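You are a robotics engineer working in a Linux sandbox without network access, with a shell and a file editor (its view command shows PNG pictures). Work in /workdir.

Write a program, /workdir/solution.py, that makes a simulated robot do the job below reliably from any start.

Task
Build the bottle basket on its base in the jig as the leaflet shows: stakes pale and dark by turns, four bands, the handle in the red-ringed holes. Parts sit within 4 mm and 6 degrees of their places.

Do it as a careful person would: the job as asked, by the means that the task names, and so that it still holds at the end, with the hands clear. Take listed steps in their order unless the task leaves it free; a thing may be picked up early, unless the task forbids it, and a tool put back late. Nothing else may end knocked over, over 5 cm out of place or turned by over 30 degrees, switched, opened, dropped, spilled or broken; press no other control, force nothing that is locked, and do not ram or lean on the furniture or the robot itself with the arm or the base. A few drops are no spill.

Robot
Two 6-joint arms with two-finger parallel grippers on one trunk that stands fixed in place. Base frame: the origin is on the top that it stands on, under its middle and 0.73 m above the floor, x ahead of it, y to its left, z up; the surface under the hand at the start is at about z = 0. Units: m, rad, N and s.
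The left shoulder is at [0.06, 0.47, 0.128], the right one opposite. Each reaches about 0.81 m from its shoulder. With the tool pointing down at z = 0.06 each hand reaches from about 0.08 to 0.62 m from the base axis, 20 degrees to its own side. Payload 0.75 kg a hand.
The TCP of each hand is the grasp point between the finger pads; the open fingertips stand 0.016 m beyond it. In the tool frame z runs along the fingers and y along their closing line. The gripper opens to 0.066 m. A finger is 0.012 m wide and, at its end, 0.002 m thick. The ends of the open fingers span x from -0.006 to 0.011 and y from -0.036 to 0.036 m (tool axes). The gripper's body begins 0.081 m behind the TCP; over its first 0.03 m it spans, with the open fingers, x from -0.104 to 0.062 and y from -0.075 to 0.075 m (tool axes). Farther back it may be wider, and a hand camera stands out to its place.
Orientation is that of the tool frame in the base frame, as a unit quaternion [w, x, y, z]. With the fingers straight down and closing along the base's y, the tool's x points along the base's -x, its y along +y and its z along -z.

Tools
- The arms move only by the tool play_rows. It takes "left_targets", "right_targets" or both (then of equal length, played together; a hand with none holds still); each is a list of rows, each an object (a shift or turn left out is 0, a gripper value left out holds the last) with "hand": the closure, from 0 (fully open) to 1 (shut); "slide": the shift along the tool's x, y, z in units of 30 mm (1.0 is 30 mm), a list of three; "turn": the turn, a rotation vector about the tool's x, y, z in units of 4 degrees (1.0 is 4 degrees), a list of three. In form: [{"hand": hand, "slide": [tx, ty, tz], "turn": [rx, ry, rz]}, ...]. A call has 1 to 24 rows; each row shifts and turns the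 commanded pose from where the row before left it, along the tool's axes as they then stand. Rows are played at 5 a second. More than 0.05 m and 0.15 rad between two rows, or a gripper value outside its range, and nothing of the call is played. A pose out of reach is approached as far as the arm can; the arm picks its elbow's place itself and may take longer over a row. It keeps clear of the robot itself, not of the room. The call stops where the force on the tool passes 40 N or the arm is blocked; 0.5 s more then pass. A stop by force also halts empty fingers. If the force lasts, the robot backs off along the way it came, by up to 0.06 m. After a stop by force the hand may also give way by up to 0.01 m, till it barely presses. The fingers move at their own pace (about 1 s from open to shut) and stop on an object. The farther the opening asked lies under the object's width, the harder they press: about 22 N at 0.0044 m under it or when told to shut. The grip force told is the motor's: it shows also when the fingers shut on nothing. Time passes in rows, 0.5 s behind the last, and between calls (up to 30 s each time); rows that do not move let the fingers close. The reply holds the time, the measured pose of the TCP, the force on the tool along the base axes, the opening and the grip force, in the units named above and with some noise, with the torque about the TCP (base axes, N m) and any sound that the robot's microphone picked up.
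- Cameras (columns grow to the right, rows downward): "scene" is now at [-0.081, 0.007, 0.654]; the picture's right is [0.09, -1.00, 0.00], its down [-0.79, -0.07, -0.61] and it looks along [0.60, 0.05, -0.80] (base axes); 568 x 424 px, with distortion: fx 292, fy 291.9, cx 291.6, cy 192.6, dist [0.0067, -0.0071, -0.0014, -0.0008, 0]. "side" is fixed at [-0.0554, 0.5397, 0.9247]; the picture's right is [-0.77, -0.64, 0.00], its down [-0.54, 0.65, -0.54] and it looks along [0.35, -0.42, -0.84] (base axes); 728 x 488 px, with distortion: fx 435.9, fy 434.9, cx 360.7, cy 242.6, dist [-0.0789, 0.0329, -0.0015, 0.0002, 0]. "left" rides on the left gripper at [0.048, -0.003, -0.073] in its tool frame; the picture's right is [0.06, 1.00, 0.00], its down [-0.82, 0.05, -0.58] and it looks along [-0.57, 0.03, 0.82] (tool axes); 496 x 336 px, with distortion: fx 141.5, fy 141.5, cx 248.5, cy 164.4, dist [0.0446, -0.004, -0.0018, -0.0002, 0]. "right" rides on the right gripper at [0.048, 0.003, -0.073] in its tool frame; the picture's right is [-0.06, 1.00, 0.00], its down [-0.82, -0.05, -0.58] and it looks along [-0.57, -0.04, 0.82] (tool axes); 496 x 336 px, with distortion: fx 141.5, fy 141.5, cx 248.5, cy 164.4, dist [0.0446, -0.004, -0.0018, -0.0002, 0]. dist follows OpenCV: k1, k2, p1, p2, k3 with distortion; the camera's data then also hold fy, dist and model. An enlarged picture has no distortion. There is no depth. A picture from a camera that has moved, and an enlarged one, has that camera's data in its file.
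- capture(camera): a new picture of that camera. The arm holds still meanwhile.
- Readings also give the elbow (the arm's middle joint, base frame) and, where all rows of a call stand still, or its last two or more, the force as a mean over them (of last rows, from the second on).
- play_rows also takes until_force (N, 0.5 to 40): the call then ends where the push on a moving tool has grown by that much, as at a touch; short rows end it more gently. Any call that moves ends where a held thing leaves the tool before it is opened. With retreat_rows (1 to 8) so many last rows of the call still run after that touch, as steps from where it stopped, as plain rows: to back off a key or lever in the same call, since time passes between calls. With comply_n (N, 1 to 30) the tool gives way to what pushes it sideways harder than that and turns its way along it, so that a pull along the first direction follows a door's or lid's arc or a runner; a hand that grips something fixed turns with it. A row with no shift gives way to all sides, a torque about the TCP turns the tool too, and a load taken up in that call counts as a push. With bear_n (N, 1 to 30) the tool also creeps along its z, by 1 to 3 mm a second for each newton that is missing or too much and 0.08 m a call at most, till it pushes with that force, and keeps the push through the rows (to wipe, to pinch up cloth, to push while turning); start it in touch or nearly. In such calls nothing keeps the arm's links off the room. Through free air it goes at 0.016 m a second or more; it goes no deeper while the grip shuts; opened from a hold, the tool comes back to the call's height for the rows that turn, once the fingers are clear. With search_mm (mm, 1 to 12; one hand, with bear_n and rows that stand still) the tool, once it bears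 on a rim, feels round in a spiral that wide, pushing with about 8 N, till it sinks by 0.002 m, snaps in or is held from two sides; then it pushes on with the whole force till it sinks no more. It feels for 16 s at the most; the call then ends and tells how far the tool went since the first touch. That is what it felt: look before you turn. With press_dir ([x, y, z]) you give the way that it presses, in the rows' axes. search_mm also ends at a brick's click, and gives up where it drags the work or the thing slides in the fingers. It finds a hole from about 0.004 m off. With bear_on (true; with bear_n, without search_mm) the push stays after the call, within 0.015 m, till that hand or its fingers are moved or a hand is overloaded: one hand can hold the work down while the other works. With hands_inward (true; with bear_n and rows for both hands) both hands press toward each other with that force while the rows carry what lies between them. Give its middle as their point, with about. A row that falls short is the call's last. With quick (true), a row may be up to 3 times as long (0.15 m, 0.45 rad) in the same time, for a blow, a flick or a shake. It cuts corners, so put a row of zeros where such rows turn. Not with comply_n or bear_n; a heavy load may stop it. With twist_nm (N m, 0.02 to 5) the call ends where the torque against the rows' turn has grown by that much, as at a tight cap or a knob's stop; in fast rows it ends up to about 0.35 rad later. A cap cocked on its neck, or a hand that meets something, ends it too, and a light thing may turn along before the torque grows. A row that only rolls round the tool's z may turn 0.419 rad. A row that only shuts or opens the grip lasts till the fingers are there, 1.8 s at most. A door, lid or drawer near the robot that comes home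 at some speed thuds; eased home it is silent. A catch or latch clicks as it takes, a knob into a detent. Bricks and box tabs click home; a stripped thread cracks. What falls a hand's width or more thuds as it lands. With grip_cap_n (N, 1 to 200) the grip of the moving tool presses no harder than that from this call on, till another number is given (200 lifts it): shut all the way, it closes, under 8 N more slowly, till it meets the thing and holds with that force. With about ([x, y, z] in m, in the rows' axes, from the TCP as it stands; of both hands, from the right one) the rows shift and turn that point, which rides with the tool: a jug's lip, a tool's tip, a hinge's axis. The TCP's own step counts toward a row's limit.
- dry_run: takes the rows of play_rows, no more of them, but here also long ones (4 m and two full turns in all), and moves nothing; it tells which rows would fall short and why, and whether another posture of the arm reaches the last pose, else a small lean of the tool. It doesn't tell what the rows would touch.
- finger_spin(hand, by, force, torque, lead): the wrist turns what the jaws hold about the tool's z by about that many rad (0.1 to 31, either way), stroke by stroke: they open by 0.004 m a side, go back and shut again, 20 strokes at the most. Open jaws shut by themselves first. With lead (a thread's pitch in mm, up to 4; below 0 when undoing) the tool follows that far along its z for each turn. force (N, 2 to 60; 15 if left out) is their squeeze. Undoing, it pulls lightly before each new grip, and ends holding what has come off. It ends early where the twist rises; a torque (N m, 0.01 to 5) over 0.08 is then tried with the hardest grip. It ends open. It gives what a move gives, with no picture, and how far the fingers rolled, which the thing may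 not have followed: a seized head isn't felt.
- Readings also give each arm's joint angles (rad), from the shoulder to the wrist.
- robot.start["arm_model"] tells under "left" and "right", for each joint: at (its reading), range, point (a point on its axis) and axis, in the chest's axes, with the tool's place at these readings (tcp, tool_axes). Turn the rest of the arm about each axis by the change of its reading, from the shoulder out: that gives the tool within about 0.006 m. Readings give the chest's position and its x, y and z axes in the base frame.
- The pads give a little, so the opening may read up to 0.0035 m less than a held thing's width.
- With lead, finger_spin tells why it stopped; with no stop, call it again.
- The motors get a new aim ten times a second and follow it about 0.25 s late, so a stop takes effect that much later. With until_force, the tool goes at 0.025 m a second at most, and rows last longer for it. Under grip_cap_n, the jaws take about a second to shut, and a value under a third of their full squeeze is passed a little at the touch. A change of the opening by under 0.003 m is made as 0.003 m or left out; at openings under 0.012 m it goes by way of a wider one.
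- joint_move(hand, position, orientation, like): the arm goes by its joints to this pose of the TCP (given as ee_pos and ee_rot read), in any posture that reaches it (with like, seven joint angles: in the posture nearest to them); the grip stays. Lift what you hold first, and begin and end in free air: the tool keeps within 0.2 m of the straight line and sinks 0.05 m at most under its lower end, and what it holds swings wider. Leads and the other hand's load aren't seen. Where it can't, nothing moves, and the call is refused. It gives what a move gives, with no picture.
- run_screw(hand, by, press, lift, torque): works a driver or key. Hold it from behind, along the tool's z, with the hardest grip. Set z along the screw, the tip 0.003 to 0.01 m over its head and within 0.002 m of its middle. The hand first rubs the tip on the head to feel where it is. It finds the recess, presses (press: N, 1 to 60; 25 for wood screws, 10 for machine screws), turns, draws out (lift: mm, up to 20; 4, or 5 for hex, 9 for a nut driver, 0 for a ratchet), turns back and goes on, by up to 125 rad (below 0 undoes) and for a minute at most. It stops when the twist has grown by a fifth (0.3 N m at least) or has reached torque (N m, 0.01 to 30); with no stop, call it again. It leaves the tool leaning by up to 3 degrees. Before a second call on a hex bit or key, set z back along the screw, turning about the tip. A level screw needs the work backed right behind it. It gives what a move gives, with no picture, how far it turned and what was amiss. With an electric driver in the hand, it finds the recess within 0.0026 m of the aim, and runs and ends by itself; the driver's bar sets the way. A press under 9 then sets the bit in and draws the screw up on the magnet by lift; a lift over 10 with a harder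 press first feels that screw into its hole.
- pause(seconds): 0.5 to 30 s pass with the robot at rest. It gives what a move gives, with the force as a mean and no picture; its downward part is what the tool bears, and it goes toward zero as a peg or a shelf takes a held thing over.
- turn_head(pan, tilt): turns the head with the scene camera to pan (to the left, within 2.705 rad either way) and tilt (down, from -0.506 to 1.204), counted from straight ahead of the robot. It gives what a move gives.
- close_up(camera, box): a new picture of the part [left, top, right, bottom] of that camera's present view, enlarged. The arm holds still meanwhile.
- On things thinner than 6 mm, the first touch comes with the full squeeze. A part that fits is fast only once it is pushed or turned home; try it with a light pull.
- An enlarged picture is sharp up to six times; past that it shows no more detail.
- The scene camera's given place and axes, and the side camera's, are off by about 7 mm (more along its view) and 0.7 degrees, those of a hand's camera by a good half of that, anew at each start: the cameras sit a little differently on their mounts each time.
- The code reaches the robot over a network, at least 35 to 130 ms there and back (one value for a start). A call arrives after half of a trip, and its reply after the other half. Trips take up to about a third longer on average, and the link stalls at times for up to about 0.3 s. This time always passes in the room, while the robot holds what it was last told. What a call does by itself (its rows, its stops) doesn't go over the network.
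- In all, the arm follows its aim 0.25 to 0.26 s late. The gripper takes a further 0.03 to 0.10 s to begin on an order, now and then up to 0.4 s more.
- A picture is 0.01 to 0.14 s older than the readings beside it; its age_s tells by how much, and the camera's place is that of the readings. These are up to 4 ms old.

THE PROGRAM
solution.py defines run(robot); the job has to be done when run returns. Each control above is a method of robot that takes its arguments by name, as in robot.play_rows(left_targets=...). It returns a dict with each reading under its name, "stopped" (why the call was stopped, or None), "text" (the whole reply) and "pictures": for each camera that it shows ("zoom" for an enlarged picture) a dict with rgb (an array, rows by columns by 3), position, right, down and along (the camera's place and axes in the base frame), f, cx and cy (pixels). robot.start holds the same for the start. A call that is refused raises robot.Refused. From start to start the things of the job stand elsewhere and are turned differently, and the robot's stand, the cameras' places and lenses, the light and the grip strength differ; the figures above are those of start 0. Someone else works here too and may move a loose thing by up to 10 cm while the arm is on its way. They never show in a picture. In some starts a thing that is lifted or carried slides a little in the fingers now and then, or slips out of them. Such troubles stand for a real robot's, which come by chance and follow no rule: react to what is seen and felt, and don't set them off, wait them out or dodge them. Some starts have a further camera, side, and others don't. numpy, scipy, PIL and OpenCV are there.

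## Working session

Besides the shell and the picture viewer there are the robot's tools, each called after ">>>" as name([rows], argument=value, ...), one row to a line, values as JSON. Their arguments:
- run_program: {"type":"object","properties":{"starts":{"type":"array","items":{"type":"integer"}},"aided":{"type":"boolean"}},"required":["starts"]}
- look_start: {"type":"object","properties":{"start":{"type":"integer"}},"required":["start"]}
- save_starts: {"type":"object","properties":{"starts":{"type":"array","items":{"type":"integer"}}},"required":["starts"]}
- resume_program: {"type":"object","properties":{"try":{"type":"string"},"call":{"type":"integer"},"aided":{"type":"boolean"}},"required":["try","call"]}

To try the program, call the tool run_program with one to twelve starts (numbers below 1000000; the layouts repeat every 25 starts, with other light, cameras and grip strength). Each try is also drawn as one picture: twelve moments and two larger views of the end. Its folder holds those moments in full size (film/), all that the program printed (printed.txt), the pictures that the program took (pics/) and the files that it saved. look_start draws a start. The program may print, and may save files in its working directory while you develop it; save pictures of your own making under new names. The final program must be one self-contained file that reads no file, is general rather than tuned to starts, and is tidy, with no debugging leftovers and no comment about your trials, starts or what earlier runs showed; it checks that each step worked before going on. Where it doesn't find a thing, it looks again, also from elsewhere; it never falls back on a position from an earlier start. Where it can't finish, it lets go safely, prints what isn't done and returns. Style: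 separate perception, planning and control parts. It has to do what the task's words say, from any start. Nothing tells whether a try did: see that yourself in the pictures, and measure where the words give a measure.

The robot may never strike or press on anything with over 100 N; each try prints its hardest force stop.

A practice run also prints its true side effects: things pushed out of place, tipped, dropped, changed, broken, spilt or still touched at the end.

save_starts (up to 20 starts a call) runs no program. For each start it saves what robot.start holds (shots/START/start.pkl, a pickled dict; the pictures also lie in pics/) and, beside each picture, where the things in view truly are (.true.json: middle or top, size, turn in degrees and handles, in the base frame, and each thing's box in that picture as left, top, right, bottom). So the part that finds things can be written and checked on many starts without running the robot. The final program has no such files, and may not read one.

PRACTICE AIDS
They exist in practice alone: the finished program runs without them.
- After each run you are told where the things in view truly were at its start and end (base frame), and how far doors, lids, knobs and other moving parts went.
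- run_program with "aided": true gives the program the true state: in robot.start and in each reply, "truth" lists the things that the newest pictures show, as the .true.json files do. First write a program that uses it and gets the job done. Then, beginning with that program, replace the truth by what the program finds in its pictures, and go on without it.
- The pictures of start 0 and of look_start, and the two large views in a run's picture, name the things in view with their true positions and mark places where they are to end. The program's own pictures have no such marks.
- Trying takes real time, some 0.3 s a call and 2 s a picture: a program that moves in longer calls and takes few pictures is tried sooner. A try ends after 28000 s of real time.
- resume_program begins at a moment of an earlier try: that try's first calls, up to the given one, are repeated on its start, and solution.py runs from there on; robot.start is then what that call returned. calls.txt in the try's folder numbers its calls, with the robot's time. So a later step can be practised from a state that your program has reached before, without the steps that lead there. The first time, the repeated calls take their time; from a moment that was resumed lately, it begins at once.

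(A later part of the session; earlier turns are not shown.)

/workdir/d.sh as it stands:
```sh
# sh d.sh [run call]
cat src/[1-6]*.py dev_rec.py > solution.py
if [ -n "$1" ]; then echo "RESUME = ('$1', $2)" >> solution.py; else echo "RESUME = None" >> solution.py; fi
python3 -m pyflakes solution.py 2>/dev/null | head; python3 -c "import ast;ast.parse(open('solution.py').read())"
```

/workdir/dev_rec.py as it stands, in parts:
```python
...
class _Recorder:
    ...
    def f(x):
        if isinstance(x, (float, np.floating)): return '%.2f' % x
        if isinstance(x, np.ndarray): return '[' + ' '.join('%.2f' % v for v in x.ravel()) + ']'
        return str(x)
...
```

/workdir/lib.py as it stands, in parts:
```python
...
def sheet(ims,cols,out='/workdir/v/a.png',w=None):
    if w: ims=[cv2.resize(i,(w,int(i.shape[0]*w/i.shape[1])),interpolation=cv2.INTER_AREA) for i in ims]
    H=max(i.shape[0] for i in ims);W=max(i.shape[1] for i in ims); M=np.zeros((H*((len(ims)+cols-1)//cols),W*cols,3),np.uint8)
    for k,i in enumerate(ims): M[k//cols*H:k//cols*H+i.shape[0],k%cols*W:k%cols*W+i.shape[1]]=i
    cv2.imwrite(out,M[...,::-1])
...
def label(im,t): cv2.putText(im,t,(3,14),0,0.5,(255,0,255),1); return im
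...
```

>>> run_program(starts=[100,101,102,104,107,109,111,113,116,118,120,122])

```text
start 100: the program ran to its end; ended at 1154 s after 982 calls; force stops 0; side effects: none; picture: runs/045_start100/film.png
truly, at the start (base frame, m): pale stake middle [0.4, 0.311, 0.069], turned -90.0 degrees; pale stake middle [0.44, 0.311, 0.069], turned -90.0 degrees; pale stake middle [0.4, 0.277, 0.069], turned -90.0 degrees; pale stake middle [0.44, 0.277, 0.069], turned -90.0 degrees; pale stake middle [0.4, 0.243, 0.069], turned -90.0 degrees; pale stake middle [0.441, 0.242, 0.069], turned -90.0 degrees; pale stake middle [0.399, 0.208, 0.069], turned -90.0 degrees; pale stake middle [0.44, 0.209, 0.069], turned -90.0 degrees; dark stake middle [0.4, -0.091, 0.069], turned -90.0 degrees; dark stake middle [0.44, -0.091, 0.069], turned -90.0 degrees; dark stake middle [0.4, -0.125, 0.069], turned -90.0 degrees; dark stake middle [0.44, -0.125, 0.069], turned -90.0 degrees; dark stake middle [0.4, -0.159, 0.069], turned -90.0 degrees; dark stake middle [0.44, -0.159, 0.069], turned -90.0 degrees; black woven band middle [0.164, -0.105, 0.012], turned -83.0 degrees; striped woven band middle [0.272, 0.474, 0.012], turned 179.0 degrees
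truly, at the end (base frame, m): pale stake middle [0.377, 0.007, 0.073], turned -130.0 degrees; pale stake middle [0.408, 0.083, 0.073], turned -131.0 degrees; pale stake middle [0.409, 0.039, 0.073], turned -95.0 degrees; pale stake middle [0.301, 0.038, 0.073], turned -149.0 degrees; pale stake middle [0.333, 0.009, 0.073], turned -107.0 degrees; pale stake middle [0.301, 0.083, 0.073], turned -90.0 degrees; pale stake middle [0.375, 0.112, 0.073], turned -96.0 degrees; pale stake middle [0.333, 0.112, 0.073], turned -108.0 degrees; dark stake middle [0.396, 0.02, 0.073], turned -80.0 degrees; dark stake middle [0.314, 0.019, 0.073], turned -71.0 degrees; dark stake middle [0.413, 0.061, 0.073], turned -103.0 degrees; dark stake middle [0.296, 0.06, 0.073], turned -68.0 degrees; dark stake middle [0.395, 0.102, 0.073], turned -43.0 degrees; dark stake middle [0.313, 0.102, 0.073], turned -66.0 degrees; black woven band middle [0.355, 0.059, 0.038], turned -152.0 degrees; striped woven band middle [0.354, 0.059, 0.062], turned -120.0 degrees
The basket is built.

start 101: the program ran to its end; ended at 1047 s after 908 calls; force stops 0; side effects: none; picture: runs/045_start101/film.png
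truly, at the start (base frame, m): pale stake middle [0.4, 0.211, 0.069], turned -90.0 degrees; pale stake middle [0.44, 0.211, 0.069], turned -90.0 degrees; pale stake middle [0.4, 0.177, 0.069], turned -90.0 degrees; pale stake middle [0.44, 0.177, 0.069], turned -90.0 degrees; pale stake middle [0.4, 0.143, 0.069], turned -90.0 degrees; pale stake middle [0.441, 0.142, 0.069], turned -90.0 degrees; pale stake middle [0.399, 0.108, 0.069], turned -90.0 degrees; pale stake middle [0.44, 0.109, 0.069], turned -90.0 degrees; dark stake middle [0.4, -0.191, 0.069], turned -90.0 degrees; dark stake middle [0.44, -0.191, 0.069], turned -90.0 degrees; dark stake middle [0.4, -0.225, 0.069], turned -90.0 degrees; dark stake middle [0.44, -0.225, 0.069], turned -90.0 degrees; dark stake middle [0.4, -0.259, 0.069], turned -90.0 degrees; dark stake middle [0.44, -0.259, 0.069], turned -90.0 degrees; black woven band middle [0.267, -0.243, 0.012], turned -125.0 degrees; striped woven band middle [0.233, 0.381, 0.012], turned 168.0 degrees
truly, at the end (base frame, m): pale stake middle [0.378, -0.091, 0.073], turned -70.0 degrees; pale stake middle [0.334, -0.093, 0.073], turned -79.0 degrees; pale stake middle [0.41, -0.061, 0.073], turned -41.0 degrees; pale stake middle [0.303, -0.062, 0.073], turned -121.0 degrees; pale stake middle [0.409, -0.017, 0.073], turned -101.0 degrees; pale stake middle [0.302, -0.018, 0.073], turned -79.0 degrees; pale stake middle [0.377, 0.014, 0.073], turned -97.0 degrees; pale stake middle [0.333, 0.014, 0.073], turned -106.0 degrees; dark stake middle [0.396, -0.079, 0.073], turned -79.0 degrees; dark stake middle [0.315, -0.081, 0.073], turned -75.0 degrees; dark stake middle [0.414, -0.039, 0.073], turned -72.0 degrees; dark stake middle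 [0.298, -0.04, 0.073], turned -70.0 degrees; dark stake middle [0.396, 0.002, 0.073], turned -106.0 degrees; dark stake middle [0.314, 0.001, 0.073], turned -60.0 degrees; black woven band middle [0.354, -0.04, 0.038], turned -154.0 degrees; striped woven band middle [0.354, -0.04, 0.062], turned -104.0 degrees
The basket is built.

start 102: the program ran to its end; ended at 1024 s after 926 calls; force stops 0; side effects: none; picture: runs/045_start102/film.png
truly, at the start (base frame, m): pale stake middle [0.4, 0.211, 0.069], turned -90.0 degrees; pale stake middle [0.44, 0.211, 0.069], turned -90.0 degrees; pale stake middle [0.4, 0.177, 0.069], turned -90.0 degrees; pale stake middle [0.44, 0.177, 0.069], turned -90.0 degrees; pale stake middle [0.4, 0.143, 0.069], turned -90.0 degrees; pale stake middle [0.441, 0.142, 0.069], turned -90.0 degrees; pale stake middle [0.399, 0.108, 0.069], turned -90.0 degrees; pale stake middle [0.44, 0.109, 0.069], turned -90.0 degrees; dark stake middle [0.4, -0.191, 0.069], turned -90.0 degrees; dark stake middle [0.44, -0.191, 0.069], turned -90.0 degrees; dark stake middle [0.4, -0.225, 0.069], turned -90.0 degrees; dark stake middle [0.44, -0.225, 0.069], turned -90.0 degrees; dark stake middle [0.4, -0.259, 0.069], turned -90.0 degrees; dark stake middle [0.44, -0.259, 0.069], turned -90.0 degrees; black woven band middle [0.221, -0.248, 0.012], turned 139.0 degrees; striped woven band middle [0.255, 0.362, 0.012], turned -46.0 degrees
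truly, at the end (base frame, m): pale stake middle [0.378, -0.093, 0.073], turned -104.0 degrees; pale stake middle [0.334, -0.093, 0.073], turned -76.0 degrees; pale stake middle [0.409, -0.061, 0.073], turned -78.0 degrees; pale stake middle [0.302, -0.062, 0.073], turned -123.0 degrees; pale stake middle [0.409, -0.017, 0.073], turned -91.0 degrees; pale stake middle [0.302, -0.018, 0.073], turned -77.0 degrees; pale stake middle [0.377, 0.012, 0.073], turned -97.0 degrees; pale stake middle [0.333, 0.014, 0.073], turned -105.0 degrees; dark stake middle [0.397, -0.08, 0.073], turned -84.0 degrees; dark stake middle [0.315, -0.081, 0.073], turned -77.0 degrees; dark stake middle [0.414, -0.039, 0.073], turned -56.0 degrees; dark stake middle [0.298, -0.04, 0.073], turned -63.0 degrees; dark stake middle [0.395, 0.001, 0.073], turned -22.0 degrees; dark stake middle [0.314, 0.001, 0.073], turned -78.0 degrees; black woven band middle [0.355, -0.041, 0.038], turned 70.0 degrees; striped woven band middle [0.354, -0.04, 0.062], turned 49.0 degrees
The basket is built.

start 104: the program ran to its end; ended at 1093 s after 984 calls; force stops 0; side effects: none; picture: runs/045_start104/film.png
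truly, at the start (base frame, m): pale stake middle [0.4, 0.311, 0.069], turned -90.0 degrees; pale stake middle [0.44, 0.311, 0.069], turned -90.0 degrees; pale stake middle [0.4, 0.277, 0.069], turned -90.0 degrees; pale stake middle [0.44, 0.277, 0.069], turned -90.0 degrees; pale stake middle [0.4, 0.243, 0.069], turned -90.0 degrees; pale stake middle [0.441, 0.242, 0.069], turned -90.0 degrees; pale stake middle [0.399, 0.208, 0.069], turned -90.0 degrees; pale stake middle [0.44, 0.209, 0.069], turned -90.0 degrees; dark stake middle [0.4, -0.091, 0.069], turned -90.0 degrees; dark stake middle [0.44, -0.091, 0.069], turned -90.0 degrees; dark stake middle [0.4, -0.125, 0.069], turned -90.0 degrees; dark stake middle [0.44, -0.125, 0.069], turned -90.0 degrees; dark stake middle [0.4, -0.159, 0.069], turned -90.0 degrees; dark stake middle [0.44, -0.159, 0.069], turned -90.0 degrees; black woven band middle [0.2, -0.137, 0.012], turned 109.0 degrees; striped woven band middle [0.334, 0.48, 0.012], turned -124.0 degrees
truly, at the end (base frame, m): pale stake middle [0.378, 0.007, 0.073], turned -102.0 degrees; pale stake middle [0.408, 0.083, 0.073], turned -129.0 degrees; pale stake middle [0.409, 0.038, 0.073], turned -93.0 degrees; pale stake middle [0.301, 0.04, 0.073], turned -148.0 degrees; pale stake middle [0.333, 0.007, 0.073], turned -82.0 degrees; pale stake middle [0.302, 0.083, 0.073], turned -91.0 degrees; pale stake middle [0.377, 0.112, 0.073], turned -96.0 degrees; pale stake middle [0.333, 0.112, 0.073], turned -111.0 degrees; dark stake middle [0.396, 0.019, 0.073], turned -80.0 degrees; dark stake middle [0.314, 0.019, 0.073], turned -71.0 degrees; dark stake middle [0.413, 0.061, 0.073], turned -105.0 degrees; dark stake middle [0.297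, 0.06, 0.073], turned -68.0 degrees; dark stake middle [0.396, 0.101, 0.073], turned -41.0 degrees; dark stake middle [0.314, 0.101, 0.073], turned -66.0 degrees; black woven band middle [0.355, 0.06, 0.038], turned 47.0 degrees; striped woven band middle [0.355, 0.06, 0.062], turned -102.0 degrees
The basket is built.

start 107: the program ran to its end; ended at 974 s after 919 calls; force stops 0; side effects: none; picture: runs/045_start107/film.png
truly, at the start (base frame, m): pale stake middle [0.4, 0.311, 0.069], turned -90.0 degrees; pale stake middle [0.44, 0.311, 0.069], turned -90.0 degrees; pale stake middle [0.4, 0.277, 0.069], turned -90.0 degrees; pale stake middle [0.44, 0.277, 0.069], turned -90.0 degrees; pale stake middle [0.4, 0.243, 0.069], turned -90.0 degrees; pale stake middle [0.441, 0.242, 0.069], turned -90.0 degrees; pale stake middle [0.399, 0.208, 0.069], turned -90.0 degrees; pale stake middle [0.44, 0.209, 0.069], turned -90.0 degrees; dark stake middle [0.4, -0.091, 0.069], turned -90.0 degrees; dark stake middle [0.44, -0.091, 0.069], turned -90.0 degrees; dark stake middle [0.4, -0.125, 0.069], turned -90.0 degrees; dark stake middle [0.44, -0.125, 0.069], turned -90.0 degrees; dark stake middle [0.4, -0.159, 0.069], turned -90.0 degrees; dark stake middle [0.44, -0.159, 0.069], turned -90.0 degrees; black woven band middle [0.176, -0.105, 0.012], turned -112.0 degrees; striped woven band middle [0.327, 0.553, 0.012], turned 58.0 degrees
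truly, at the end (base frame, m): pale stake middle [0.377, 0.006, 0.073], turned -128.0 degrees; pale stake middle [0.408, 0.082, 0.073], turned -131.0 degrees; pale stake middle [0.408, 0.038, 0.073], turned -96.0 degrees; pale stake middle [0.301, 0.038, 0.073], turned -142.0 degrees; pale stake middle [0.333, 0.006, 0.073], turned -106.0 degrees; pale stake middle [0.301, 0.082, 0.073], turned -95.0 degrees; pale stake middle [0.377, 0.113, 0.073], turned -95.0 degrees; pale stake middle [0.333, 0.113, 0.073], turned -110.0 degrees; dark stake middle [0.396, 0.019, 0.073], turned -81.0 degrees; dark stake middle [0.314, 0.019, 0.073], turned -73.0 degrees; dark stake middle [0.413, 0.06, 0.073], turned -100.0 degrees; dark stake middle [0.298, 0.062, 0.073], turned -67.0 degrees; dark stake middle [0.396, 0.101, 0.073], turned -48.0 degrees; dark stake middle [0.314, 0.101, 0.073], turned -67.0 degrees; black woven band middle [0.353, 0.059, 0.038], turned -175.0 degrees; striped woven band middle [0.357, 0.06, 0.062], turned 48.0 degrees
Trying again, because the striped band was not gripped.
The basket is built.

start 109: the program ran to its end; ended at 1050 s after 913 calls; force stops 0; side effects: none; picture: runs/045_start109/film.png
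truly, at the start (base frame, m): pale stake middle [0.4, 0.311, 0.069], turned -90.0 degrees; pale stake middle [0.44, 0.311, 0.069], turned -90.0 degrees; pale stake middle [0.4, 0.277, 0.069], turned -90.0 degrees; pale stake middle [0.44, 0.277, 0.069], turned -90.0 degrees; pale stake middle [0.4, 0.243, 0.069], turned -90.0 degrees; pale stake middle [0.441, 0.242, 0.069], turned -90.0 degrees; pale stake middle [0.399, 0.208, 0.069], turned -90.0 degrees; pale stake middle [0.44, 0.209, 0.069], turned -90.0 degrees; dark stake middle [0.4, -0.091, 0.069], turned -90.0 degrees; dark stake middle [0.44, -0.091, 0.069], turned -90.0 degrees; dark stake middle [0.4, -0.125, 0.069], turned -90.0 degrees; dark stake middle [0.44, -0.125, 0.069], turned -90.0 degrees; dark stake middle [0.4, -0.159, 0.069], turned -90.0 degrees; dark stake middle [0.44, -0.159, 0.069], turned -90.0 degrees; black woven band middle [0.195, -0.128, 0.012], turned -166.0 degrees; striped woven band middle [0.29, 0.492, 0.012], turned -81.0 degrees
truly, at the end (base frame, m): pale stake middle [0.377, 0.006, 0.073], turned -128.0 degrees; pale stake middle [0.409, 0.082, 0.073], turned -129.0 degrees; pale stake middle [0.409, 0.038, 0.073], turned -91.0 degrees; pale stake middle [0.302, 0.038, 0.073], turned -150.0 degrees; pale stake middle [0.332, 0.009, 0.073], turned -107.0 degrees; pale stake middle [0.302, 0.083, 0.073], turned -91.0 degrees; pale stake middle [0.378, 0.114, 0.073], turned -95.0 degrees; pale stake middle [0.334, 0.114, 0.073], turned -109.0 degrees; dark stake middle [0.396, 0.019, 0.073], turned -81.0 degrees; dark stake middle [0.314, 0.02, 0.073], turned -73.0 degrees; dark stake middle [0.413, 0.06, 0.073], turned -106.0 degrees; dark stake middle [0.299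, 0.061, 0.073], turned -69.0 degrees; dark stake middle [0.397, 0.101, 0.073], turned -43.0 degrees; dark stake middle [0.315, 0.101, 0.073], turned -63.0 degrees; black woven band middle [0.357, 0.06, 0.038], turned 140.0 degrees; striped woven band middle [0.354, 0.06, 0.062], turned -21.0 degrees
The basket is built.

start 111: the program ran to its end; ended at 980 s after 874 calls; force stops 0; side effects: none; picture: runs/045_start111/film.png
truly, at the start (base frame, m): pale stake middle [0.4, 0.311, 0.069], turned -90.0 degrees; pale stake middle [0.44, 0.311, 0.069], turned -90.0 degrees; pale stake middle [0.4, 0.277, 0.069], turned -90.0 degrees; pale stake middle [0.44, 0.277, 0.069], turned -90.0 degrees; pale stake middle [0.4, 0.243, 0.069], turned -90.0 degrees; pale stake middle [0.441, 0.242, 0.069], turned -90.0 degrees; pale stake middle [0.399, 0.208, 0.069], turned -90.0 degrees; pale stake middle [0.44, 0.209, 0.069], turned -90.0 degrees; dark stake middle [0.4, -0.091, 0.069], turned -90.0 degrees; dark stake middle [0.44, -0.091, 0.069], turned -90.0 degrees; dark stake middle [0.4, -0.125, 0.069], turned -90.0 degrees; dark stake middle [0.44, -0.125, 0.069], turned -90.0 degrees; dark stake middle [0.4, -0.159, 0.069], turned -90.0 degrees; dark stake middle [0.44, -0.159, 0.069], turned -90.0 degrees; black woven band middle [0.157, -0.08, 0.012], turned 19.0 degrees; striped woven band middle [0.341, 0.499, 0.012], turned -11.0 degrees
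truly, at the end (base frame, m): pale stake middle [0.377, 0.007, 0.073], turned -131.0 degrees; pale stake middle [0.407, 0.081, 0.073], turned -130.0 degrees; pale stake middle [0.409, 0.037, 0.073], turned -93.0 degrees; pale stake middle [0.302, 0.037, 0.073], turned -149.0 degrees; pale stake middle [0.334, 0.007, 0.073], turned -108.0 degrees; pale stake middle [0.302, 0.081, 0.073], turned -94.0 degrees; pale stake middle [0.377, 0.11, 0.073], turned -99.0 degrees; pale stake middle [0.333, 0.113, 0.073], turned -109.0 degrees; dark stake middle [0.396, 0.018, 0.073], turned -81.0 degrees; dark stake middle [0.314, 0.018, 0.073], turned -71.0 degrees; dark stake middle [0.412, 0.058, 0.073], turned -108.0 degrees; dark stake middle [0.297, 0.059, 0.073], turned -64.0 degrees; dark stake middle [0.395, 0.099, 0.073], turned -43.0 degrees; dark stake middle [0.314, 0.1, 0.073], turned -63.0 degrees; black woven band middle [0.355, 0.06, 0.038], turned -53.0 degrees; striped woven band middle [0.357, 0.061, 0.062], turned -4.0 degrees
The basket is built.

start 113: the program ran to its end; ended at 1038 s after 908 calls; force stops 0; side effects: none; picture: runs/045_start113/film.png
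truly, at the start (base frame, m): pale stake middle [0.4, 0.311, 0.069], turned -90.0 degrees; pale stake middle [0.44, 0.311, 0.069], turned -90.0 degrees; pale stake middle [0.4, 0.277, 0.069], turned -90.0 degrees; pale stake middle [0.44, 0.277, 0.069], turned -90.0 degrees; pale stake middle [0.4, 0.243, 0.069], turned -90.0 degrees; pale stake middle [0.441, 0.242, 0.069], turned -90.0 degrees; pale stake middle [0.399, 0.208, 0.069], turned -90.0 degrees; pale stake middle [0.44, 0.209, 0.069], turned -90.0 degrees; dark stake middle [0.4, -0.091, 0.069], turned -90.0 degrees; dark stake middle [0.44, -0.091, 0.069], turned -90.0 degrees; dark stake middle [0.4, -0.125, 0.069], turned -90.0 degrees; dark stake middle [0.44, -0.125, 0.069], turned -90.0 degrees; dark stake middle [0.4, -0.159, 0.069], turned -90.0 degrees; dark stake middle [0.44, -0.159, 0.069], turned -90.0 degrees; black woven band middle [0.16, -0.016, 0.012], turned -105.0 degrees; striped woven band middle [0.355, 0.505, 0.012], turned -113.0 degrees
truly, at the end (base frame, m): pale stake middle [0.377, 0.006, 0.073], turned -126.0 degrees; pale stake middle [0.409, 0.082, 0.073], turned -127.0 degrees; pale stake middle [0.409, 0.038, 0.073], turned -92.0 degrees; pale stake middle [0.302, 0.038, 0.073], turned -143.0 degrees; pale stake middle [0.333, 0.008, 0.073], turned -102.0 degrees; pale stake middle [0.301, 0.082, 0.073], turned -84.0 degrees; pale stake middle [0.377, 0.113, 0.073], turned -96.0 degrees; pale stake middle [0.333, 0.114, 0.073], turned -109.0 degrees; dark stake middle [0.396, 0.019, 0.073], turned -81.0 degrees; dark stake middle [0.314, 0.019, 0.073], turned -73.0 degrees; dark stake middle [0.413, 0.06, 0.073], turned -79.0 degrees; dark stake middle [0.297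, 0.06, 0.073], turned -70.0 degrees; dark stake middle [0.396, 0.101, 0.073], turned -48.0 degrees; dark stake middle [0.314, 0.101, 0.073], turned -65.0 degrees; black woven band middle [0.355, 0.06, 0.038], turned -154.0 degrees; striped woven band middle [0.354, 0.06, 0.062], turned -121.0 degrees
The basket is built.

start 116: the program ran to its end; ended at 1027 s after 911 calls; force stops 0; side effects: none; picture: runs/045_start116/film.png
truly, at the start (base frame, m): pale stake middle [0.35, 0.211, 0.069], turned -90.0 degrees; pale stake middle [0.39, 0.211, 0.069], turned -90.0 degrees; pale stake middle [0.35, 0.177, 0.069], turned -90.0 degrees; pale stake middle [0.39, 0.177, 0.069], turned -90.0 degrees; pale stake middle [0.35, 0.143, 0.069], turned -90.0 degrees; pale stake middle [0.391, 0.142, 0.069], turned -90.0 degrees; pale stake middle [0.349, 0.108, 0.069], turned -90.0 degrees; pale stake middle [0.39, 0.109, 0.069], turned -90.0 degrees; dark stake middle [0.35, -0.191, 0.069], turned -90.0 degrees; dark stake middle [0.39, -0.191, 0.069], turned -90.0 degrees; dark stake middle [0.35, -0.225, 0.069], turned -90.0 degrees; dark stake middle [0.39, -0.225, 0.069], turned -90.0 degrees; dark stake middle [0.35, -0.259, 0.069], turned -90.0 degrees; dark stake middle [0.39, -0.259, 0.069], turned -90.0 degrees; black woven band middle [0.088, -0.166, 0.012], turned 111.0 degrees; striped woven band middle [0.241, 0.356, 0.012], turned 122.0 degrees
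truly, at the end (base frame, m): pale stake middle [0.327, -0.093, 0.073], turned -76.0 degrees; pale stake middle [0.282, -0.091, 0.073], turned -85.0 degrees; pale stake middle [0.359, -0.062, 0.073], turned -121.0 degrees; pale stake middle [0.251, -0.062, 0.073], turned -125.0 degrees; pale stake middle [0.358, -0.018, 0.073], turned -77.0 degrees; pale stake middle [0.251, -0.018, 0.073], turned -75.0 degrees; pale stake middle [0.327, 0.014, 0.073], turned -105.0 degrees; pale stake middle [0.283, 0.014, 0.073], turned -110.0 degrees; dark stake middle [0.346, -0.081, 0.073], turned -81.0 degrees; dark stake middle [0.266, -0.08, 0.073], turned -68.0 degrees; dark stake middle [0.363, -0.04, 0.073], turned -104.0 degrees; dark stake middle [0.247, -0.04, 0.073], turned -67.0 degrees; dark stake middle [0.346, 0.001, 0.073], turned -46.0 degrees; dark stake middle [0.264, 0.001, 0.073], turned -64.0 degrees; black woven band middle [0.304, -0.04, 0.038], turned 25.0 degrees; striped woven band middle [0.305, -0.04, 0.062], turned -140.0 degrees
The basket is built.

start 118: the program ran to its end; ended at 1067 s after 976 calls; force stops 0; side effects: none; picture: runs/045_start118/film.png
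truly, at the start (base frame, m): pale stake middle [0.4, 0.261, 0.069], turned -90.0 degrees; pale stake middle [0.44, 0.261, 0.069], turned -90.0 degrees; pale stake middle [0.4, 0.227, 0.069], turned -90.0 degrees; pale stake middle [0.44, 0.227, 0.069], turned -90.0 degrees; pale stake middle [0.4, 0.193, 0.069], turned -90.0 degrees; pale stake middle [0.441, 0.192, 0.069], turned -90.0 degrees; pale stake middle [0.399, 0.158, 0.069], turned -90.0 degrees; pale stake middle [0.44, 0.159, 0.069], turned -90.0 degrees; dark stake middle [0.4, -0.141, 0.069], turned -90.0 degrees; dark stake middle [0.44, -0.141, 0.069], turned -90.0 degrees; dark stake middle [0.4, -0.175, 0.069], turned -90.0 degrees; dark stake middle [0.44, -0.175, 0.069], turned -90.0 degrees; dark stake middle [0.4, -0.209, 0.069], turned -90.0 degrees; dark stake middle [0.44, -0.209, 0.069], turned -90.0 degrees; black woven band middle [0.154, -0.133, 0.012], turned -62.0 degrees; striped woven band middle [0.242, 0.359, 0.012], turned -94.0 degrees
truly, at the end (base frame, m): pale stake middle [0.377, -0.043, 0.073], turned -129.0 degrees; pale stake middle [0.332, -0.041, 0.073], turned -111.0 degrees; pale stake middle [0.409, -0.012, 0.073], turned -103.0 degrees; pale stake middle [0.302, -0.011, 0.073], turned -136.0 degrees; pale stake middle [0.408, 0.03, 0.073], turned -85.0 degrees; pale stake middle [0.302, 0.034, 0.073], turned -78.0 degrees; pale stake middle [0.377, 0.062, 0.073], turned -96.0 degrees; pale stake middle [0.334, 0.063, 0.073], turned -95.0 degrees; dark stake middle [0.396, -0.03, 0.073], turned -84.0 degrees; dark stake middle [0.314, -0.03, 0.073], turned -76.0 degrees; dark stake middle [0.413, 0.011, 0.073], turned -113.0 degrees; dark stake middle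 [0.297, 0.011, 0.073], turned -72.0 degrees; dark stake middle [0.396, 0.05, 0.073], turned -110.0 degrees; dark stake middle [0.315, 0.052, 0.073], turned -71.0 degrees; black woven band middle [0.355, 0.01, 0.038], turned -132.0 degrees; striped woven band middle [0.354, 0.01, 0.062], turned -1.0 degrees
The basket is built.

start 120: the program ran to its end; ended at 1012 s after 911 calls; force stops 0; side effects: none; picture: runs/045_start120/film.png
truly, at the start (base frame, m): pale stake middle [0.4, 0.211, 0.069], turned -90.0 degrees; pale stake middle [0.44, 0.211, 0.069], turned -90.0 degrees; pale stake middle [0.4, 0.177, 0.069], turned -90.0 degrees; pale stake middle [0.44, 0.177, 0.069], turned -90.0 degrees; pale stake middle [0.4, 0.143, 0.069], turned -90.0 degrees; pale stake middle [0.441, 0.142, 0.069], turned -90.0 degrees; pale stake middle [0.399, 0.108, 0.069], turned -90.0 degrees; pale stake middle [0.44, 0.109, 0.069], turned -90.0 degrees; dark stake middle [0.4, -0.191, 0.069], turned -90.0 degrees; dark stake middle [0.44, -0.191, 0.069], turned -90.0 degrees; dark stake middle [0.4, -0.225, 0.069], turned -90.0 degrees; dark stake middle [0.44, -0.225, 0.069], turned -90.0 degrees; dark stake middle [0.4, -0.259, 0.069], turned -90.0 degrees; dark stake middle [0.44, -0.259, 0.069], turned -90.0 degrees; black woven band middle [0.145, -0.124, 0.012], turned -63.0 degrees; striped woven band middle [0.409, 0.376, 0.012], turned 73.0 degrees
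truly, at the end (base frame, m): pale stake middle [0.376, -0.091, 0.073], turned -81.0 degrees; pale stake middle [0.333, -0.094, 0.073], turned -81.0 degrees; pale stake middle [0.409, -0.062, 0.073], turned -42.0 degrees; pale stake middle [0.302, -0.062, 0.073], turned -120.0 degrees; pale stake middle [0.409, -0.02, 0.073], turned -83.0 degrees; pale stake middle [0.302, -0.018, 0.073], turned -71.0 degrees; pale stake middle [0.377, 0.014, 0.073], turned -99.0 degrees; pale stake middle [0.333, 0.014, 0.073], turned -106.0 degrees; dark stake middle [0.395, -0.079, 0.073], turned -83.0 degrees; dark stake middle [0.314, -0.081, 0.073], turned -75.0 degrees; dark stake middle [0.413, -0.04, 0.073], turned -77.0 degrees; dark stake middle [0.297, -0.04, 0.073], turned -75.0 degrees; dark stake middle [0.396, 0.001, 0.073], turned -112.0 degrees; dark stake middle [0.314, 0.001, 0.073], turned -69.0 degrees; black woven band middle [0.354, -0.04, 0.038], turned -128.0 degrees; striped woven band middle [0.355, -0.04, 0.062], turned 85.0 degrees
The basket is built.

start 122: the program ran to its end; ended at 1036 s after 925 calls; force stops 0; side effects: none; picture: runs/045_start122/film.png
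truly, at the start (base frame, m): pale stake middle [0.4, 0.161, 0.069], turned -90.0 degrees; pale stake middle [0.44, 0.161, 0.069], turned -90.0 degrees; pale stake middle [0.4, 0.127, 0.069], turned -90.0 degrees; pale stake middle [0.44, 0.127, 0.069], turned -90.0 degrees; pale stake middle [0.4, 0.093, 0.069], turned -90.0 degrees; pale stake middle [0.441, 0.092, 0.069], turned -90.0 degrees; pale stake middle [0.399, 0.058, 0.069], turned -90.0 degrees; pale stake middle [0.44, 0.059, 0.069], turned -90.0 degrees; dark stake middle [0.4, -0.241, 0.069], turned -90.0 degrees; dark stake middle [0.44, -0.241, 0.069], turned -90.0 degrees; dark stake middle [0.4, -0.275, 0.069], turned -90.0 degrees; dark stake middle [0.44, -0.275, 0.069], turned -90.0 degrees; dark stake middle [0.4, -0.309, 0.069], turned -90.0 degrees; dark stake middle [0.44, -0.309, 0.069], turned -90.0 degrees; black woven band middle [0.166, -0.256, 0.012], turned -106.0 degrees; striped woven band middle [0.37, 0.291, 0.012], turned 3.0 degrees
truly, at the end (base frame, m): pale stake middle [0.378, -0.039, 0.073], turned -99.0 degrees; pale stake middle [0.302, -0.068, 0.073], turned -76.0 degrees; pale stake middle [0.409, -0.112, 0.073], turned -132.0 degrees; pale stake middle [0.333, -0.143, 0.073], turned -142.0 degrees; pale stake middle [0.418, 0.066, 0.027], turned -156.0 degrees; pale stake middle [0.407, -0.065, 0.073], turned -82.0 degrees; pale stake middle [0.378, -0.143, 0.073], turned -118.0 degrees; pale stake middle [0.301, -0.11, 0.073], turned -118.0 degrees; dark stake middle [0.314, -0.049, 0.073], turned -76.0 degrees; dark stake middle [0.314, -0.129, 0.073], turned -66.0 degrees; dark stake middle [0.415, -0.088, 0.073], turned -73.0 degrees; dark stake middle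 [0.297, -0.09, 0.073], turned -49.0 degrees; dark stake middle [0.396, -0.049, 0.073], turned -24.0 degrees; dark stake middle [0.398, -0.128, 0.073], turned -90.0 degrees; black woven band middle [0.166, -0.256, 0.012], turned -106.0 degrees; striped woven band middle [0.37, 0.291, 0.012], turned 3.0 degrees
Trying again, because the pale stake is not seen clearly in the fingers.
Trying again, because the pale stake is not seen clearly in the fingers.
Trying again, because the pale stake is not seen clearly in the fingers.
Trying again, because a pale stake could not be gripped.
Trying again, because a pale stake could not be gripped.
Stopped because a pale stake could not be gripped. Not done: pale stakes, black band, striped band, striped band, red band, checking the stakes, handle, checking the handle.
```

```bash
cd /workdir; d=runs/045_start122; head -3 $d/calls.txt | cut -c1-200; wc -l $d/calls.txt; ls $d/pics/*.png | wc -l; grep -n close_up $d/calls.txt | awk '{print $1,$3,$4,$5}' | head -3; python3 - <<'E'
import re
L=open('/workdir/runs/045_start122/calls.txt').read().splitlines()
s=''
for l in L:
    if 'close_up' in l or 'capture' in l:
        m=re.search(r'(left|right|scene)',l); s+='%s%s '%(l.split()[0].strip(':'),m.group(1)[0] if m else '?')
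print(s)
E
ls $d/pics | tail -3
```

```text
1 3.2 s play_rows
2 4.6 s play_rows
3 5.9 s turn_head
925 runs/045_start122/calls.txt
116
6:6 s close_up 
9:9 s close_up 
11:11 s close_up 
4? 5? 6? 7? 8? 9? 10? 11? 12? 13? 16? 19? 22? 25? 28? 31? 34? 37? 40? 43? 46? 50? 53? 56? 59? 62? 65? 68? 71? 74? 77? 80? 84? 97? 100? 114? 120? 133? 136? 145? 151? 164? 167? 176? 182? 195? 198? 212? 218? 231? 234? 253? 259? 272? 275? 289? 293? 297? 310? 313? 322? 330? 343? 379? 382? 385? 388? 391? 409? 422? 432? 438? 451? 454? 457? 460? 463? 491? 504? 520? 531? 534? 537? 540? 543? 674? 687? 716? 722? 735? 738? 747? 753? 766? 784? 790? 803? 806? 826? 832? 845? 848? 862? 868? 871? 883? 889? 892? 904? 909? 912? 924? 
971_zoom.png
983_zoom.json
983_zoom.png
```

View /workdir/runs/045_start122/film.png

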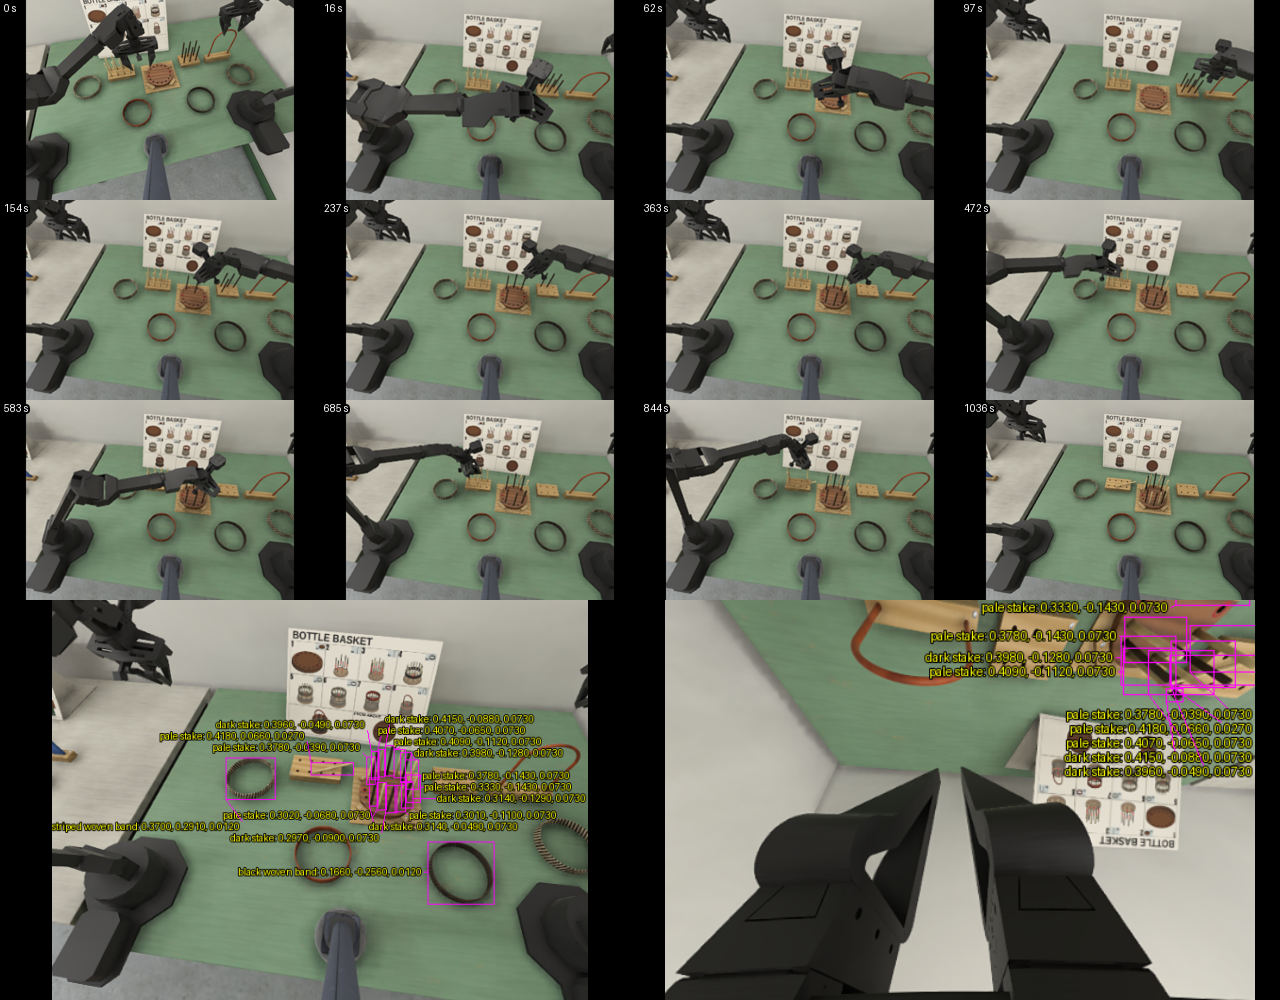

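```bash
cd /workdir && cat > q71.py <<'E'
from lib import *
d='runs/045_start122'
calls=[int(l.split()[0]) for l in open(d+'/calls.txt') if 'close_up' in l or 'capture' in l]
files=[f for f in sorted(glob.glob(d+'/pics/*.png'),key=lambda f:(int(f.split('/')[-1].split('_')[0]),f)) if not f.split('/')[-1].startswith('000')]
print(len(calls),len(files)); F=dict(zip(calls,files))
sheet([label(cv2.imread(F[c])[:,:,::-1].copy(),str(c)) for c in map(int,sys.argv[1:])],3,w=420)
E
python3 q71.py 343 379 388 409 422 438 451 520 537; sh d.sh
```

```text
112 112
```

View /workdir/v/a.png

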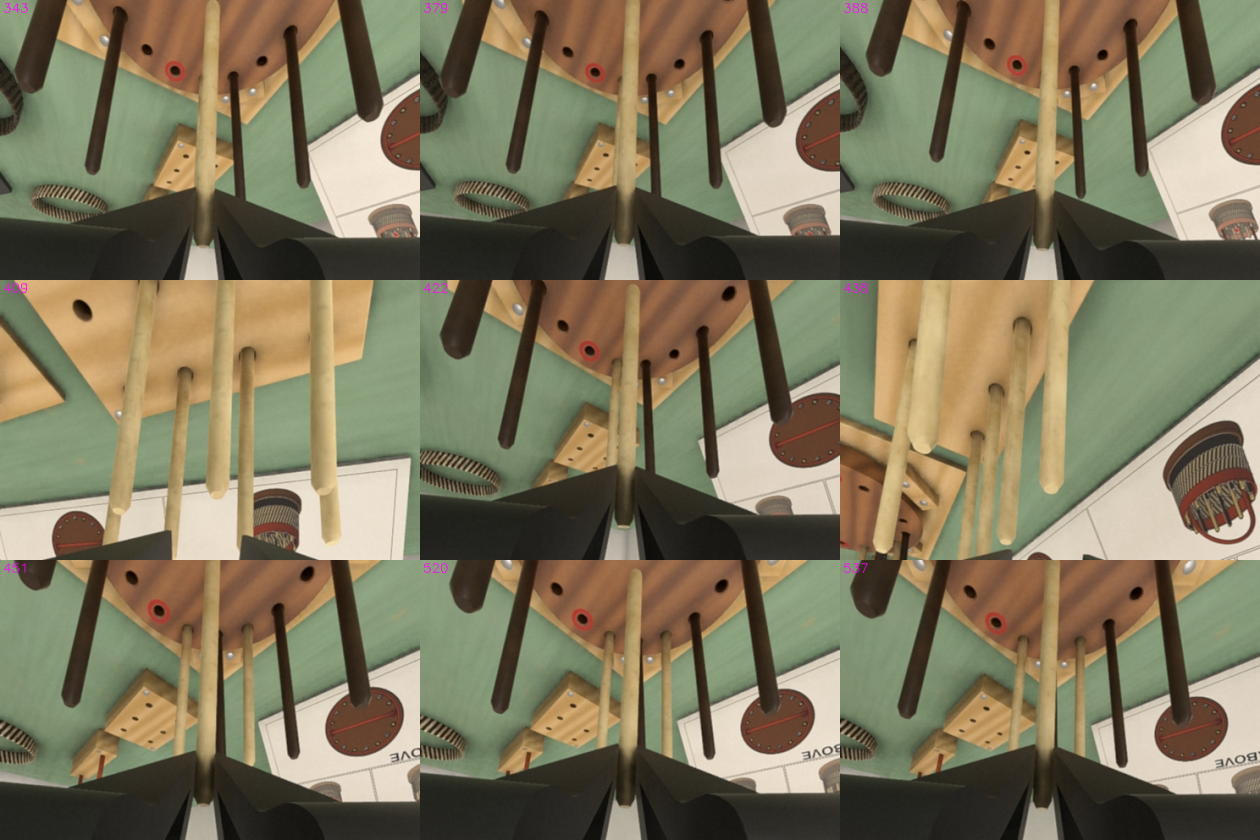

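>>> run_program(starts=[122], aided=true)

```text
start 122: the program ran to its end; ended at 654 s after 584 calls; force stops 0; side effects: none; picture: runs/046_start122/film.png
truly, at the start (base frame, m): pale stake middle [0.4, 0.161, 0.069], turned -90.0 degrees; pale stake middle [0.44, 0.161, 0.069], turned -90.0 degrees; pale stake middle [0.4, 0.127, 0.069], turned -90.0 degrees; pale stake middle [0.44, 0.127, 0.069], turned -90.0 degrees; pale stake middle [0.4, 0.093, 0.069], turned -90.0 degrees; pale stake middle [0.441, 0.092, 0.069], turned -90.0 degrees; pale stake middle [0.399, 0.058, 0.069], turned -90.0 degrees; pale stake middle [0.44, 0.059, 0.069], turned -90.0 degrees; dark stake middle [0.4, -0.241, 0.069], turned -90.0 degrees; dark stake middle [0.44, -0.241, 0.069], turned -90.0 degrees; dark stake middle [0.4, -0.275, 0.069], turned -90.0 degrees; dark stake middle [0.44, -0.275, 0.069], turned -90.0 degrees; dark stake middle [0.4, -0.309, 0.069], turned -90.0 degrees; dark stake middle [0.44, -0.309, 0.069], turned -90.0 degrees; black woven band middle [0.166, -0.256, 0.012], turned -106.0 degrees; striped woven band middle [0.37, 0.291, 0.012], turned 3.0 degrees
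truly, at the end (base frame, m): pale stake middle [0.399, 0.16, 0.069], turned -91.0 degrees; pale stake middle [0.478, 0.188, 0.004], turned -169.0 degrees; pale stake middle [0.399, 0.127, 0.069], turned -95.0 degrees; pale stake middle [0.44, 0.127, 0.069], turned -90.0 degrees; pale stake middle [0.4, 0.093, 0.069], turned -90.0 degrees; pale stake middle [0.441, 0.092, 0.069], turned -90.0 degrees; pale stake middle [0.377, -0.144, 0.073], turned -119.0 degrees; pale stake middle [0.44, 0.059, 0.069], turned -90.0 degrees; dark stake middle [0.314, -0.049, 0.073], turned -76.0 degrees; dark stake middle [0.314, -0.131, 0.073], turned -67.0 degrees; dark stake middle [0.413, -0.09, 0.073], turned -72.0 degrees; dark stake middle [0.299, -0.09, 0.073], turned -49.0 degrees; dark stake middle [0.396, -0.049, 0.073], turned -24.0 degrees; dark stake middle [0.396, -0.131, 0.073], turned -90.0 degrees; black woven band middle [0.166, -0.256, 0.012], turned -106.0 degrees; striped woven band middle [0.37, 0.291, 0.012], turned 3.0 degrees
Trying again, because the pale stake is not seen clearly in the fingers.
Trying again, because the pale stake is not seen clearly in the fingers.
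Stopped because the pale stake is not seen clearly in the fingers. Not done: pale stakes, black band, striped band, striped band, red band, checking the stakes, handle, checking the handle.

AGAIN=21 TROUBLE=2 MISS=2 calls 584
```

```bash
cd /workdir && grep -A40 -E "^[0-9]+ pale" runs/046_start122/notes.txt | cut -c1-700; grep -E "^ (left|right) " runs/046_start122/notes.txt | cut -c1-250; cat src/20_calibration.py
```

```text
291 pale 9 right 28 racked [-0.4 8.6 0.0] [0.45 0.44] 1.71 op 5.30 (5 0.5) held [-0.6 -0.1 0.6 3.4 -1.4 0.6] [0.58 0.50 0.44] 1.07 AGAIN (5 0.5) held [-0.8 0.2 -0.6 4.1 -1.3 -0.5] [0.61 0.55 0.40] 2.04 lu 316 [-0.2 0.3 6.6] [-0.1 -0.4 -3.9] [-0.3 -0.3 -8.8] slid [2.7] [0.62] 
322 pale 11 left 40 racked [5.6 1.5 -0.0] [0.44 0.54] 0.47 op 5.30 (3 0.6) held [0.0 0.0 1.3 -0.1 -0.1 1.3] [0.55 0.68 0.27] 0.85 AGAIN (3 0.1) held [-0.0 0.1 0.7 0.0 -0.1 0.7] [0.56 0.64 0.16] 0.90 AGAIN (3 0.3) held [-0.1 -1.1 0.2 0.3 0.2 0.3] [0.55 0.71 0.26] 2.41 AGAIN (3 0.3) held [0.0 0.2 0.7 -0.0 -0.2 0.7] [0.59 0.66 0.13] 0.39 AGAIN (3 0.4) held [-0.1 -0.9 -0.2 0.1 0.0 -0.2] [0.57 0.66 0.23] 1.51 AGAIN TROUBLE 353 the pale stake is not seen clearly in the fingers
lu 370 [-1.6 -0.0 5.1] [-0.6 -0.7 -5.1] [-0.5 -0.7 -10.0] 
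377 pale 11 left 40 racked [2.6 1.1 0.2] [0.42 0.61] 0.85 op 5.70 (3 0.5) held [-0.2 0.3 0.6 1.1 0.0 0.6] [0.56 0.63 0.46] 0.94 lu 404 [-0.9 0.7 7.3] [1.3 1.7 -0.3] [4.4 2.0 -0.2] back [4.4 2.0 -0.0] MISS
    (4 0.4) held [0.0 0.1 0.1 -0.0 0.2 0.1] [0.52 0.64 0.10] 0.17 AGAIN (3 0.2) held [-0.2 0.3 -0.5 0.3 0.4 -0.5] [0.61 0.55 0.05] 2.46 AGAIN (3 0.0) held [0.0 0.1 0.1 -0.0 0.2 0.1] [0.66 0.63 0.06] 0.17 AGAIN (3 0.3) held [0.0 0.1 0.2 -0.0 0.1 0.2] [0.57 0.58 0.09] 0.18 AGAIN (3 0.2) held [0.0 -0.1 0.2 -0.1 0.2 0.2] [0.62 0.62 0.07] 0.32 AGAIN TROUBLE 422 the pale stake is not seen clearly in the fingers
lu 434 [0.1 0.4 5.1] [0.1 1.0 -5.2] [-0.0 1.2 -8.9] 
441 pale 11 left 40 racked [1.3 -0.4 0.1] [0.47 0.61] 0.46 op 5.30 (3 0.5) held [-0.1 0.0 -0.5 0.7 0.4 -0.5] [0.55 0.62 0.53] 0.51 lu 468 [-1.2 -0.5 6.5] [2.1 -0.6 -1.0] [3.7 -0.2 -1.0] back [3.7 -0.2 -0.9] MISS
    (4 0.4) held [0.0 0.0 1.0 -0.1 0.0 1.0] [0.61 0.64 0.07] 0.26 AGAIN (3 0.3) held [0.0 -0.1 0.2 -0.0 -0.1 0.2] [0.57 0.58 0.11] 0.18 AGAIN (3 0.2) held [0.0 -0.0 0.3 -0.0 -0.1 0.3] [0.61 0.61 0.07] 0.17 AGAIN (3 0.2) held [0.0 -0.1 0.2 -0.0 -0.2 0.2] [0.62 0.62 0.14] 0.17 AGAIN (3 0.1) held [0.0 -0.1 0.2 -0.0 -0.3 0.2] [0.60 0.61 0.10] 0.32 AGAIN lu 493 [-0.3 -0.6 4.3] [3.5 -1.4 0.1] lu 509 [-0.0 -1.1 5.0] [2.6 -0.1 -0.1] lu 515 [-0.5 -0.5 3.3] [2.0 1.0 -0.0] lu 526 [-0.3 -1.1 5.4] [2.8 0.2 -0.2] lu 532 [-0.1 0.2 4.8] [1.7 -0.4 -0.2] [4.6 0.9 -0.7] lu 539 [-1.3 0.5 4.7] [0.8 -0.8 -1.0] [4.4 0.1 -1.0] lu 551 [-0.4 0.5 4.4] [0.7 0.5 -1.4] [4.0 0.5 -1.6] lu 563 [-0.4 -0.7 5.1] [0.5 0.8 -1.8]
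 left [-13.8 -2.5 -9.6 68.6 -18.3 39.4 2.7 -2.1 -0.6 5.1 10.3 7.0 1.3 -1.2 2.2 -1.4 1.6 -3.5 7.8 3.8]
 right [13.9 -3.6 1.7 -54.3 -29.3 -51.9 0.7 -0.8 8.0 -1.4 -6.5 2.9 -3.6 -3.9 2.6 -3.3 0.1 -4.2 0.9 3.4]


# ======================================================================================
# Calibration
# ======================================================================================

MARK_NOISE = 0.00015            # of a hole's measured centre


def mark_errors(view, frame, marks, seen):
    """How far the marks lie from where they were seen, in units of the noise."""
    distance = np.linalg.norm(marks - view.eye, axis=1, keepdims=True)
    error = (view.project(marks, frame) - view.project(seen)) / view.focal * distance / MARK_NOISE
    return softened(error.ravel())


def softened(error):
    """Errors rescaled so that far outliers weigh little in a least-squares fit."""
    return np.sign(error) * np.sqrt(9.0 * np.log1p(error * error / 9.0))


class ArmModel:
    """Where a hand and its camera truly are for given joint readings.

    The unknowns are the joints' zero errors, the sag of shoulder and elbow, the camera's seat
    and the place of the arm's stand. Each picture of known marks refines them.
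    """

    PRIOR = np.r_[[0.02] * 3, [0.05] * 3, [0.02] * 2, [0.004] * 3, [0.008] * 3,
                  0.02, 0.02, 0.002, 0.003, 0.003, 0.01]
    PLAY = np.r_[[0.0003] * 3, [0.001] * 3]      # what is left unexplained in any one posture

    def __init__(self, kinematics, camera_seat):
        self.kinematics = kinematics
        self.camera_seat = camera_seat
        self.values = np.zeros(len(self.PRIOR))
        self.weight = np.diag(1 / self.PRIOR)    # square root of the information matrix
        self.play = np.zeros(6)
        self.middle = np.zeros(3)                # of the fingers' gap, which a pinched stake shows

    def tool(self, joints, values=None, play=None):
        values = self.values if values is None else values
        points = self.kinematics.skeleton(joints)[0]
        levers = np.linalg.norm((points[4] - points[1:3])[:, :2], axis=1)
        bent = joints + values[:6]
        bent[1:3] += values[6:8] * (levers - (0.45, 0.3))
        stand = pose(self.kinematics.shoulder)
        placed = stand @ small_pose(values[14:20]) @ inverse(stand) @ self.kinematics.forward(bent)
        return placed @ small_pose(self.play if play is None else play) @ pose(self.middle)

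    def seat(self, values=None):
        """The camera's pose in the tool frame."""
        return pose(-self.middle) @ self.camera_seat @ small_pose((self.values if values is None else values)[8:14])

    def joints_for(self, target, seed):
        """The readings at which the tool is truly at the target, or None."""
        joints = np.array(seed, float)
        for _ in range(3):
            wanted = self.kinematics.forward(joints) @ inverse(self.tool(joints)) @ target
            joints = self.kinematics.solve(wanted, joints)
            if joints is None:
                return None
        return joints

    def learn(self, joints, view, marks, seen, keep=True):
        """Fits the model to marks seen by the hand camera; returns the corrected view."""
        count = len(self.values)

        def camera(x):
            return self.tool(joints, x[:count], x[count:]) @ self.seat(x[:count])

        def errors(x):
            return np.r_[self.weight @ (x[:count] - self.values), x[count:] / self.PLAY,
                         mark_errors(view, camera(x), marks, seen)]

        fit = least_squares(errors, np.r_[self.values, self.play], x_scale=0.001, max_nfev=30)
        if keep:
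            covariance = np.linalg.inv(fit.jac.T @ fit.jac)[:count, :count]
            self.weight = np.linalg.cholesky(np.linalg.inv(covariance)).T
            self.values, self.play = fit.x[:count], fit.x[count:]
        return view.placed(camera(fit.x))


def fit_fixed_camera(view, marks, seen):
    """The view moved so that the marks appear where they were seen."""
    def errors(x):
        return np.r_[x / np.r_[[0.03] * 3, [0.012] * 3],
                     mark_errors(view, view.frame @ small_pose(x), marks, seen)]
    return view.placed(view.frame @ small_pose(least_squares(errors, np.zeros(6), x_scale=0.001).x))
```

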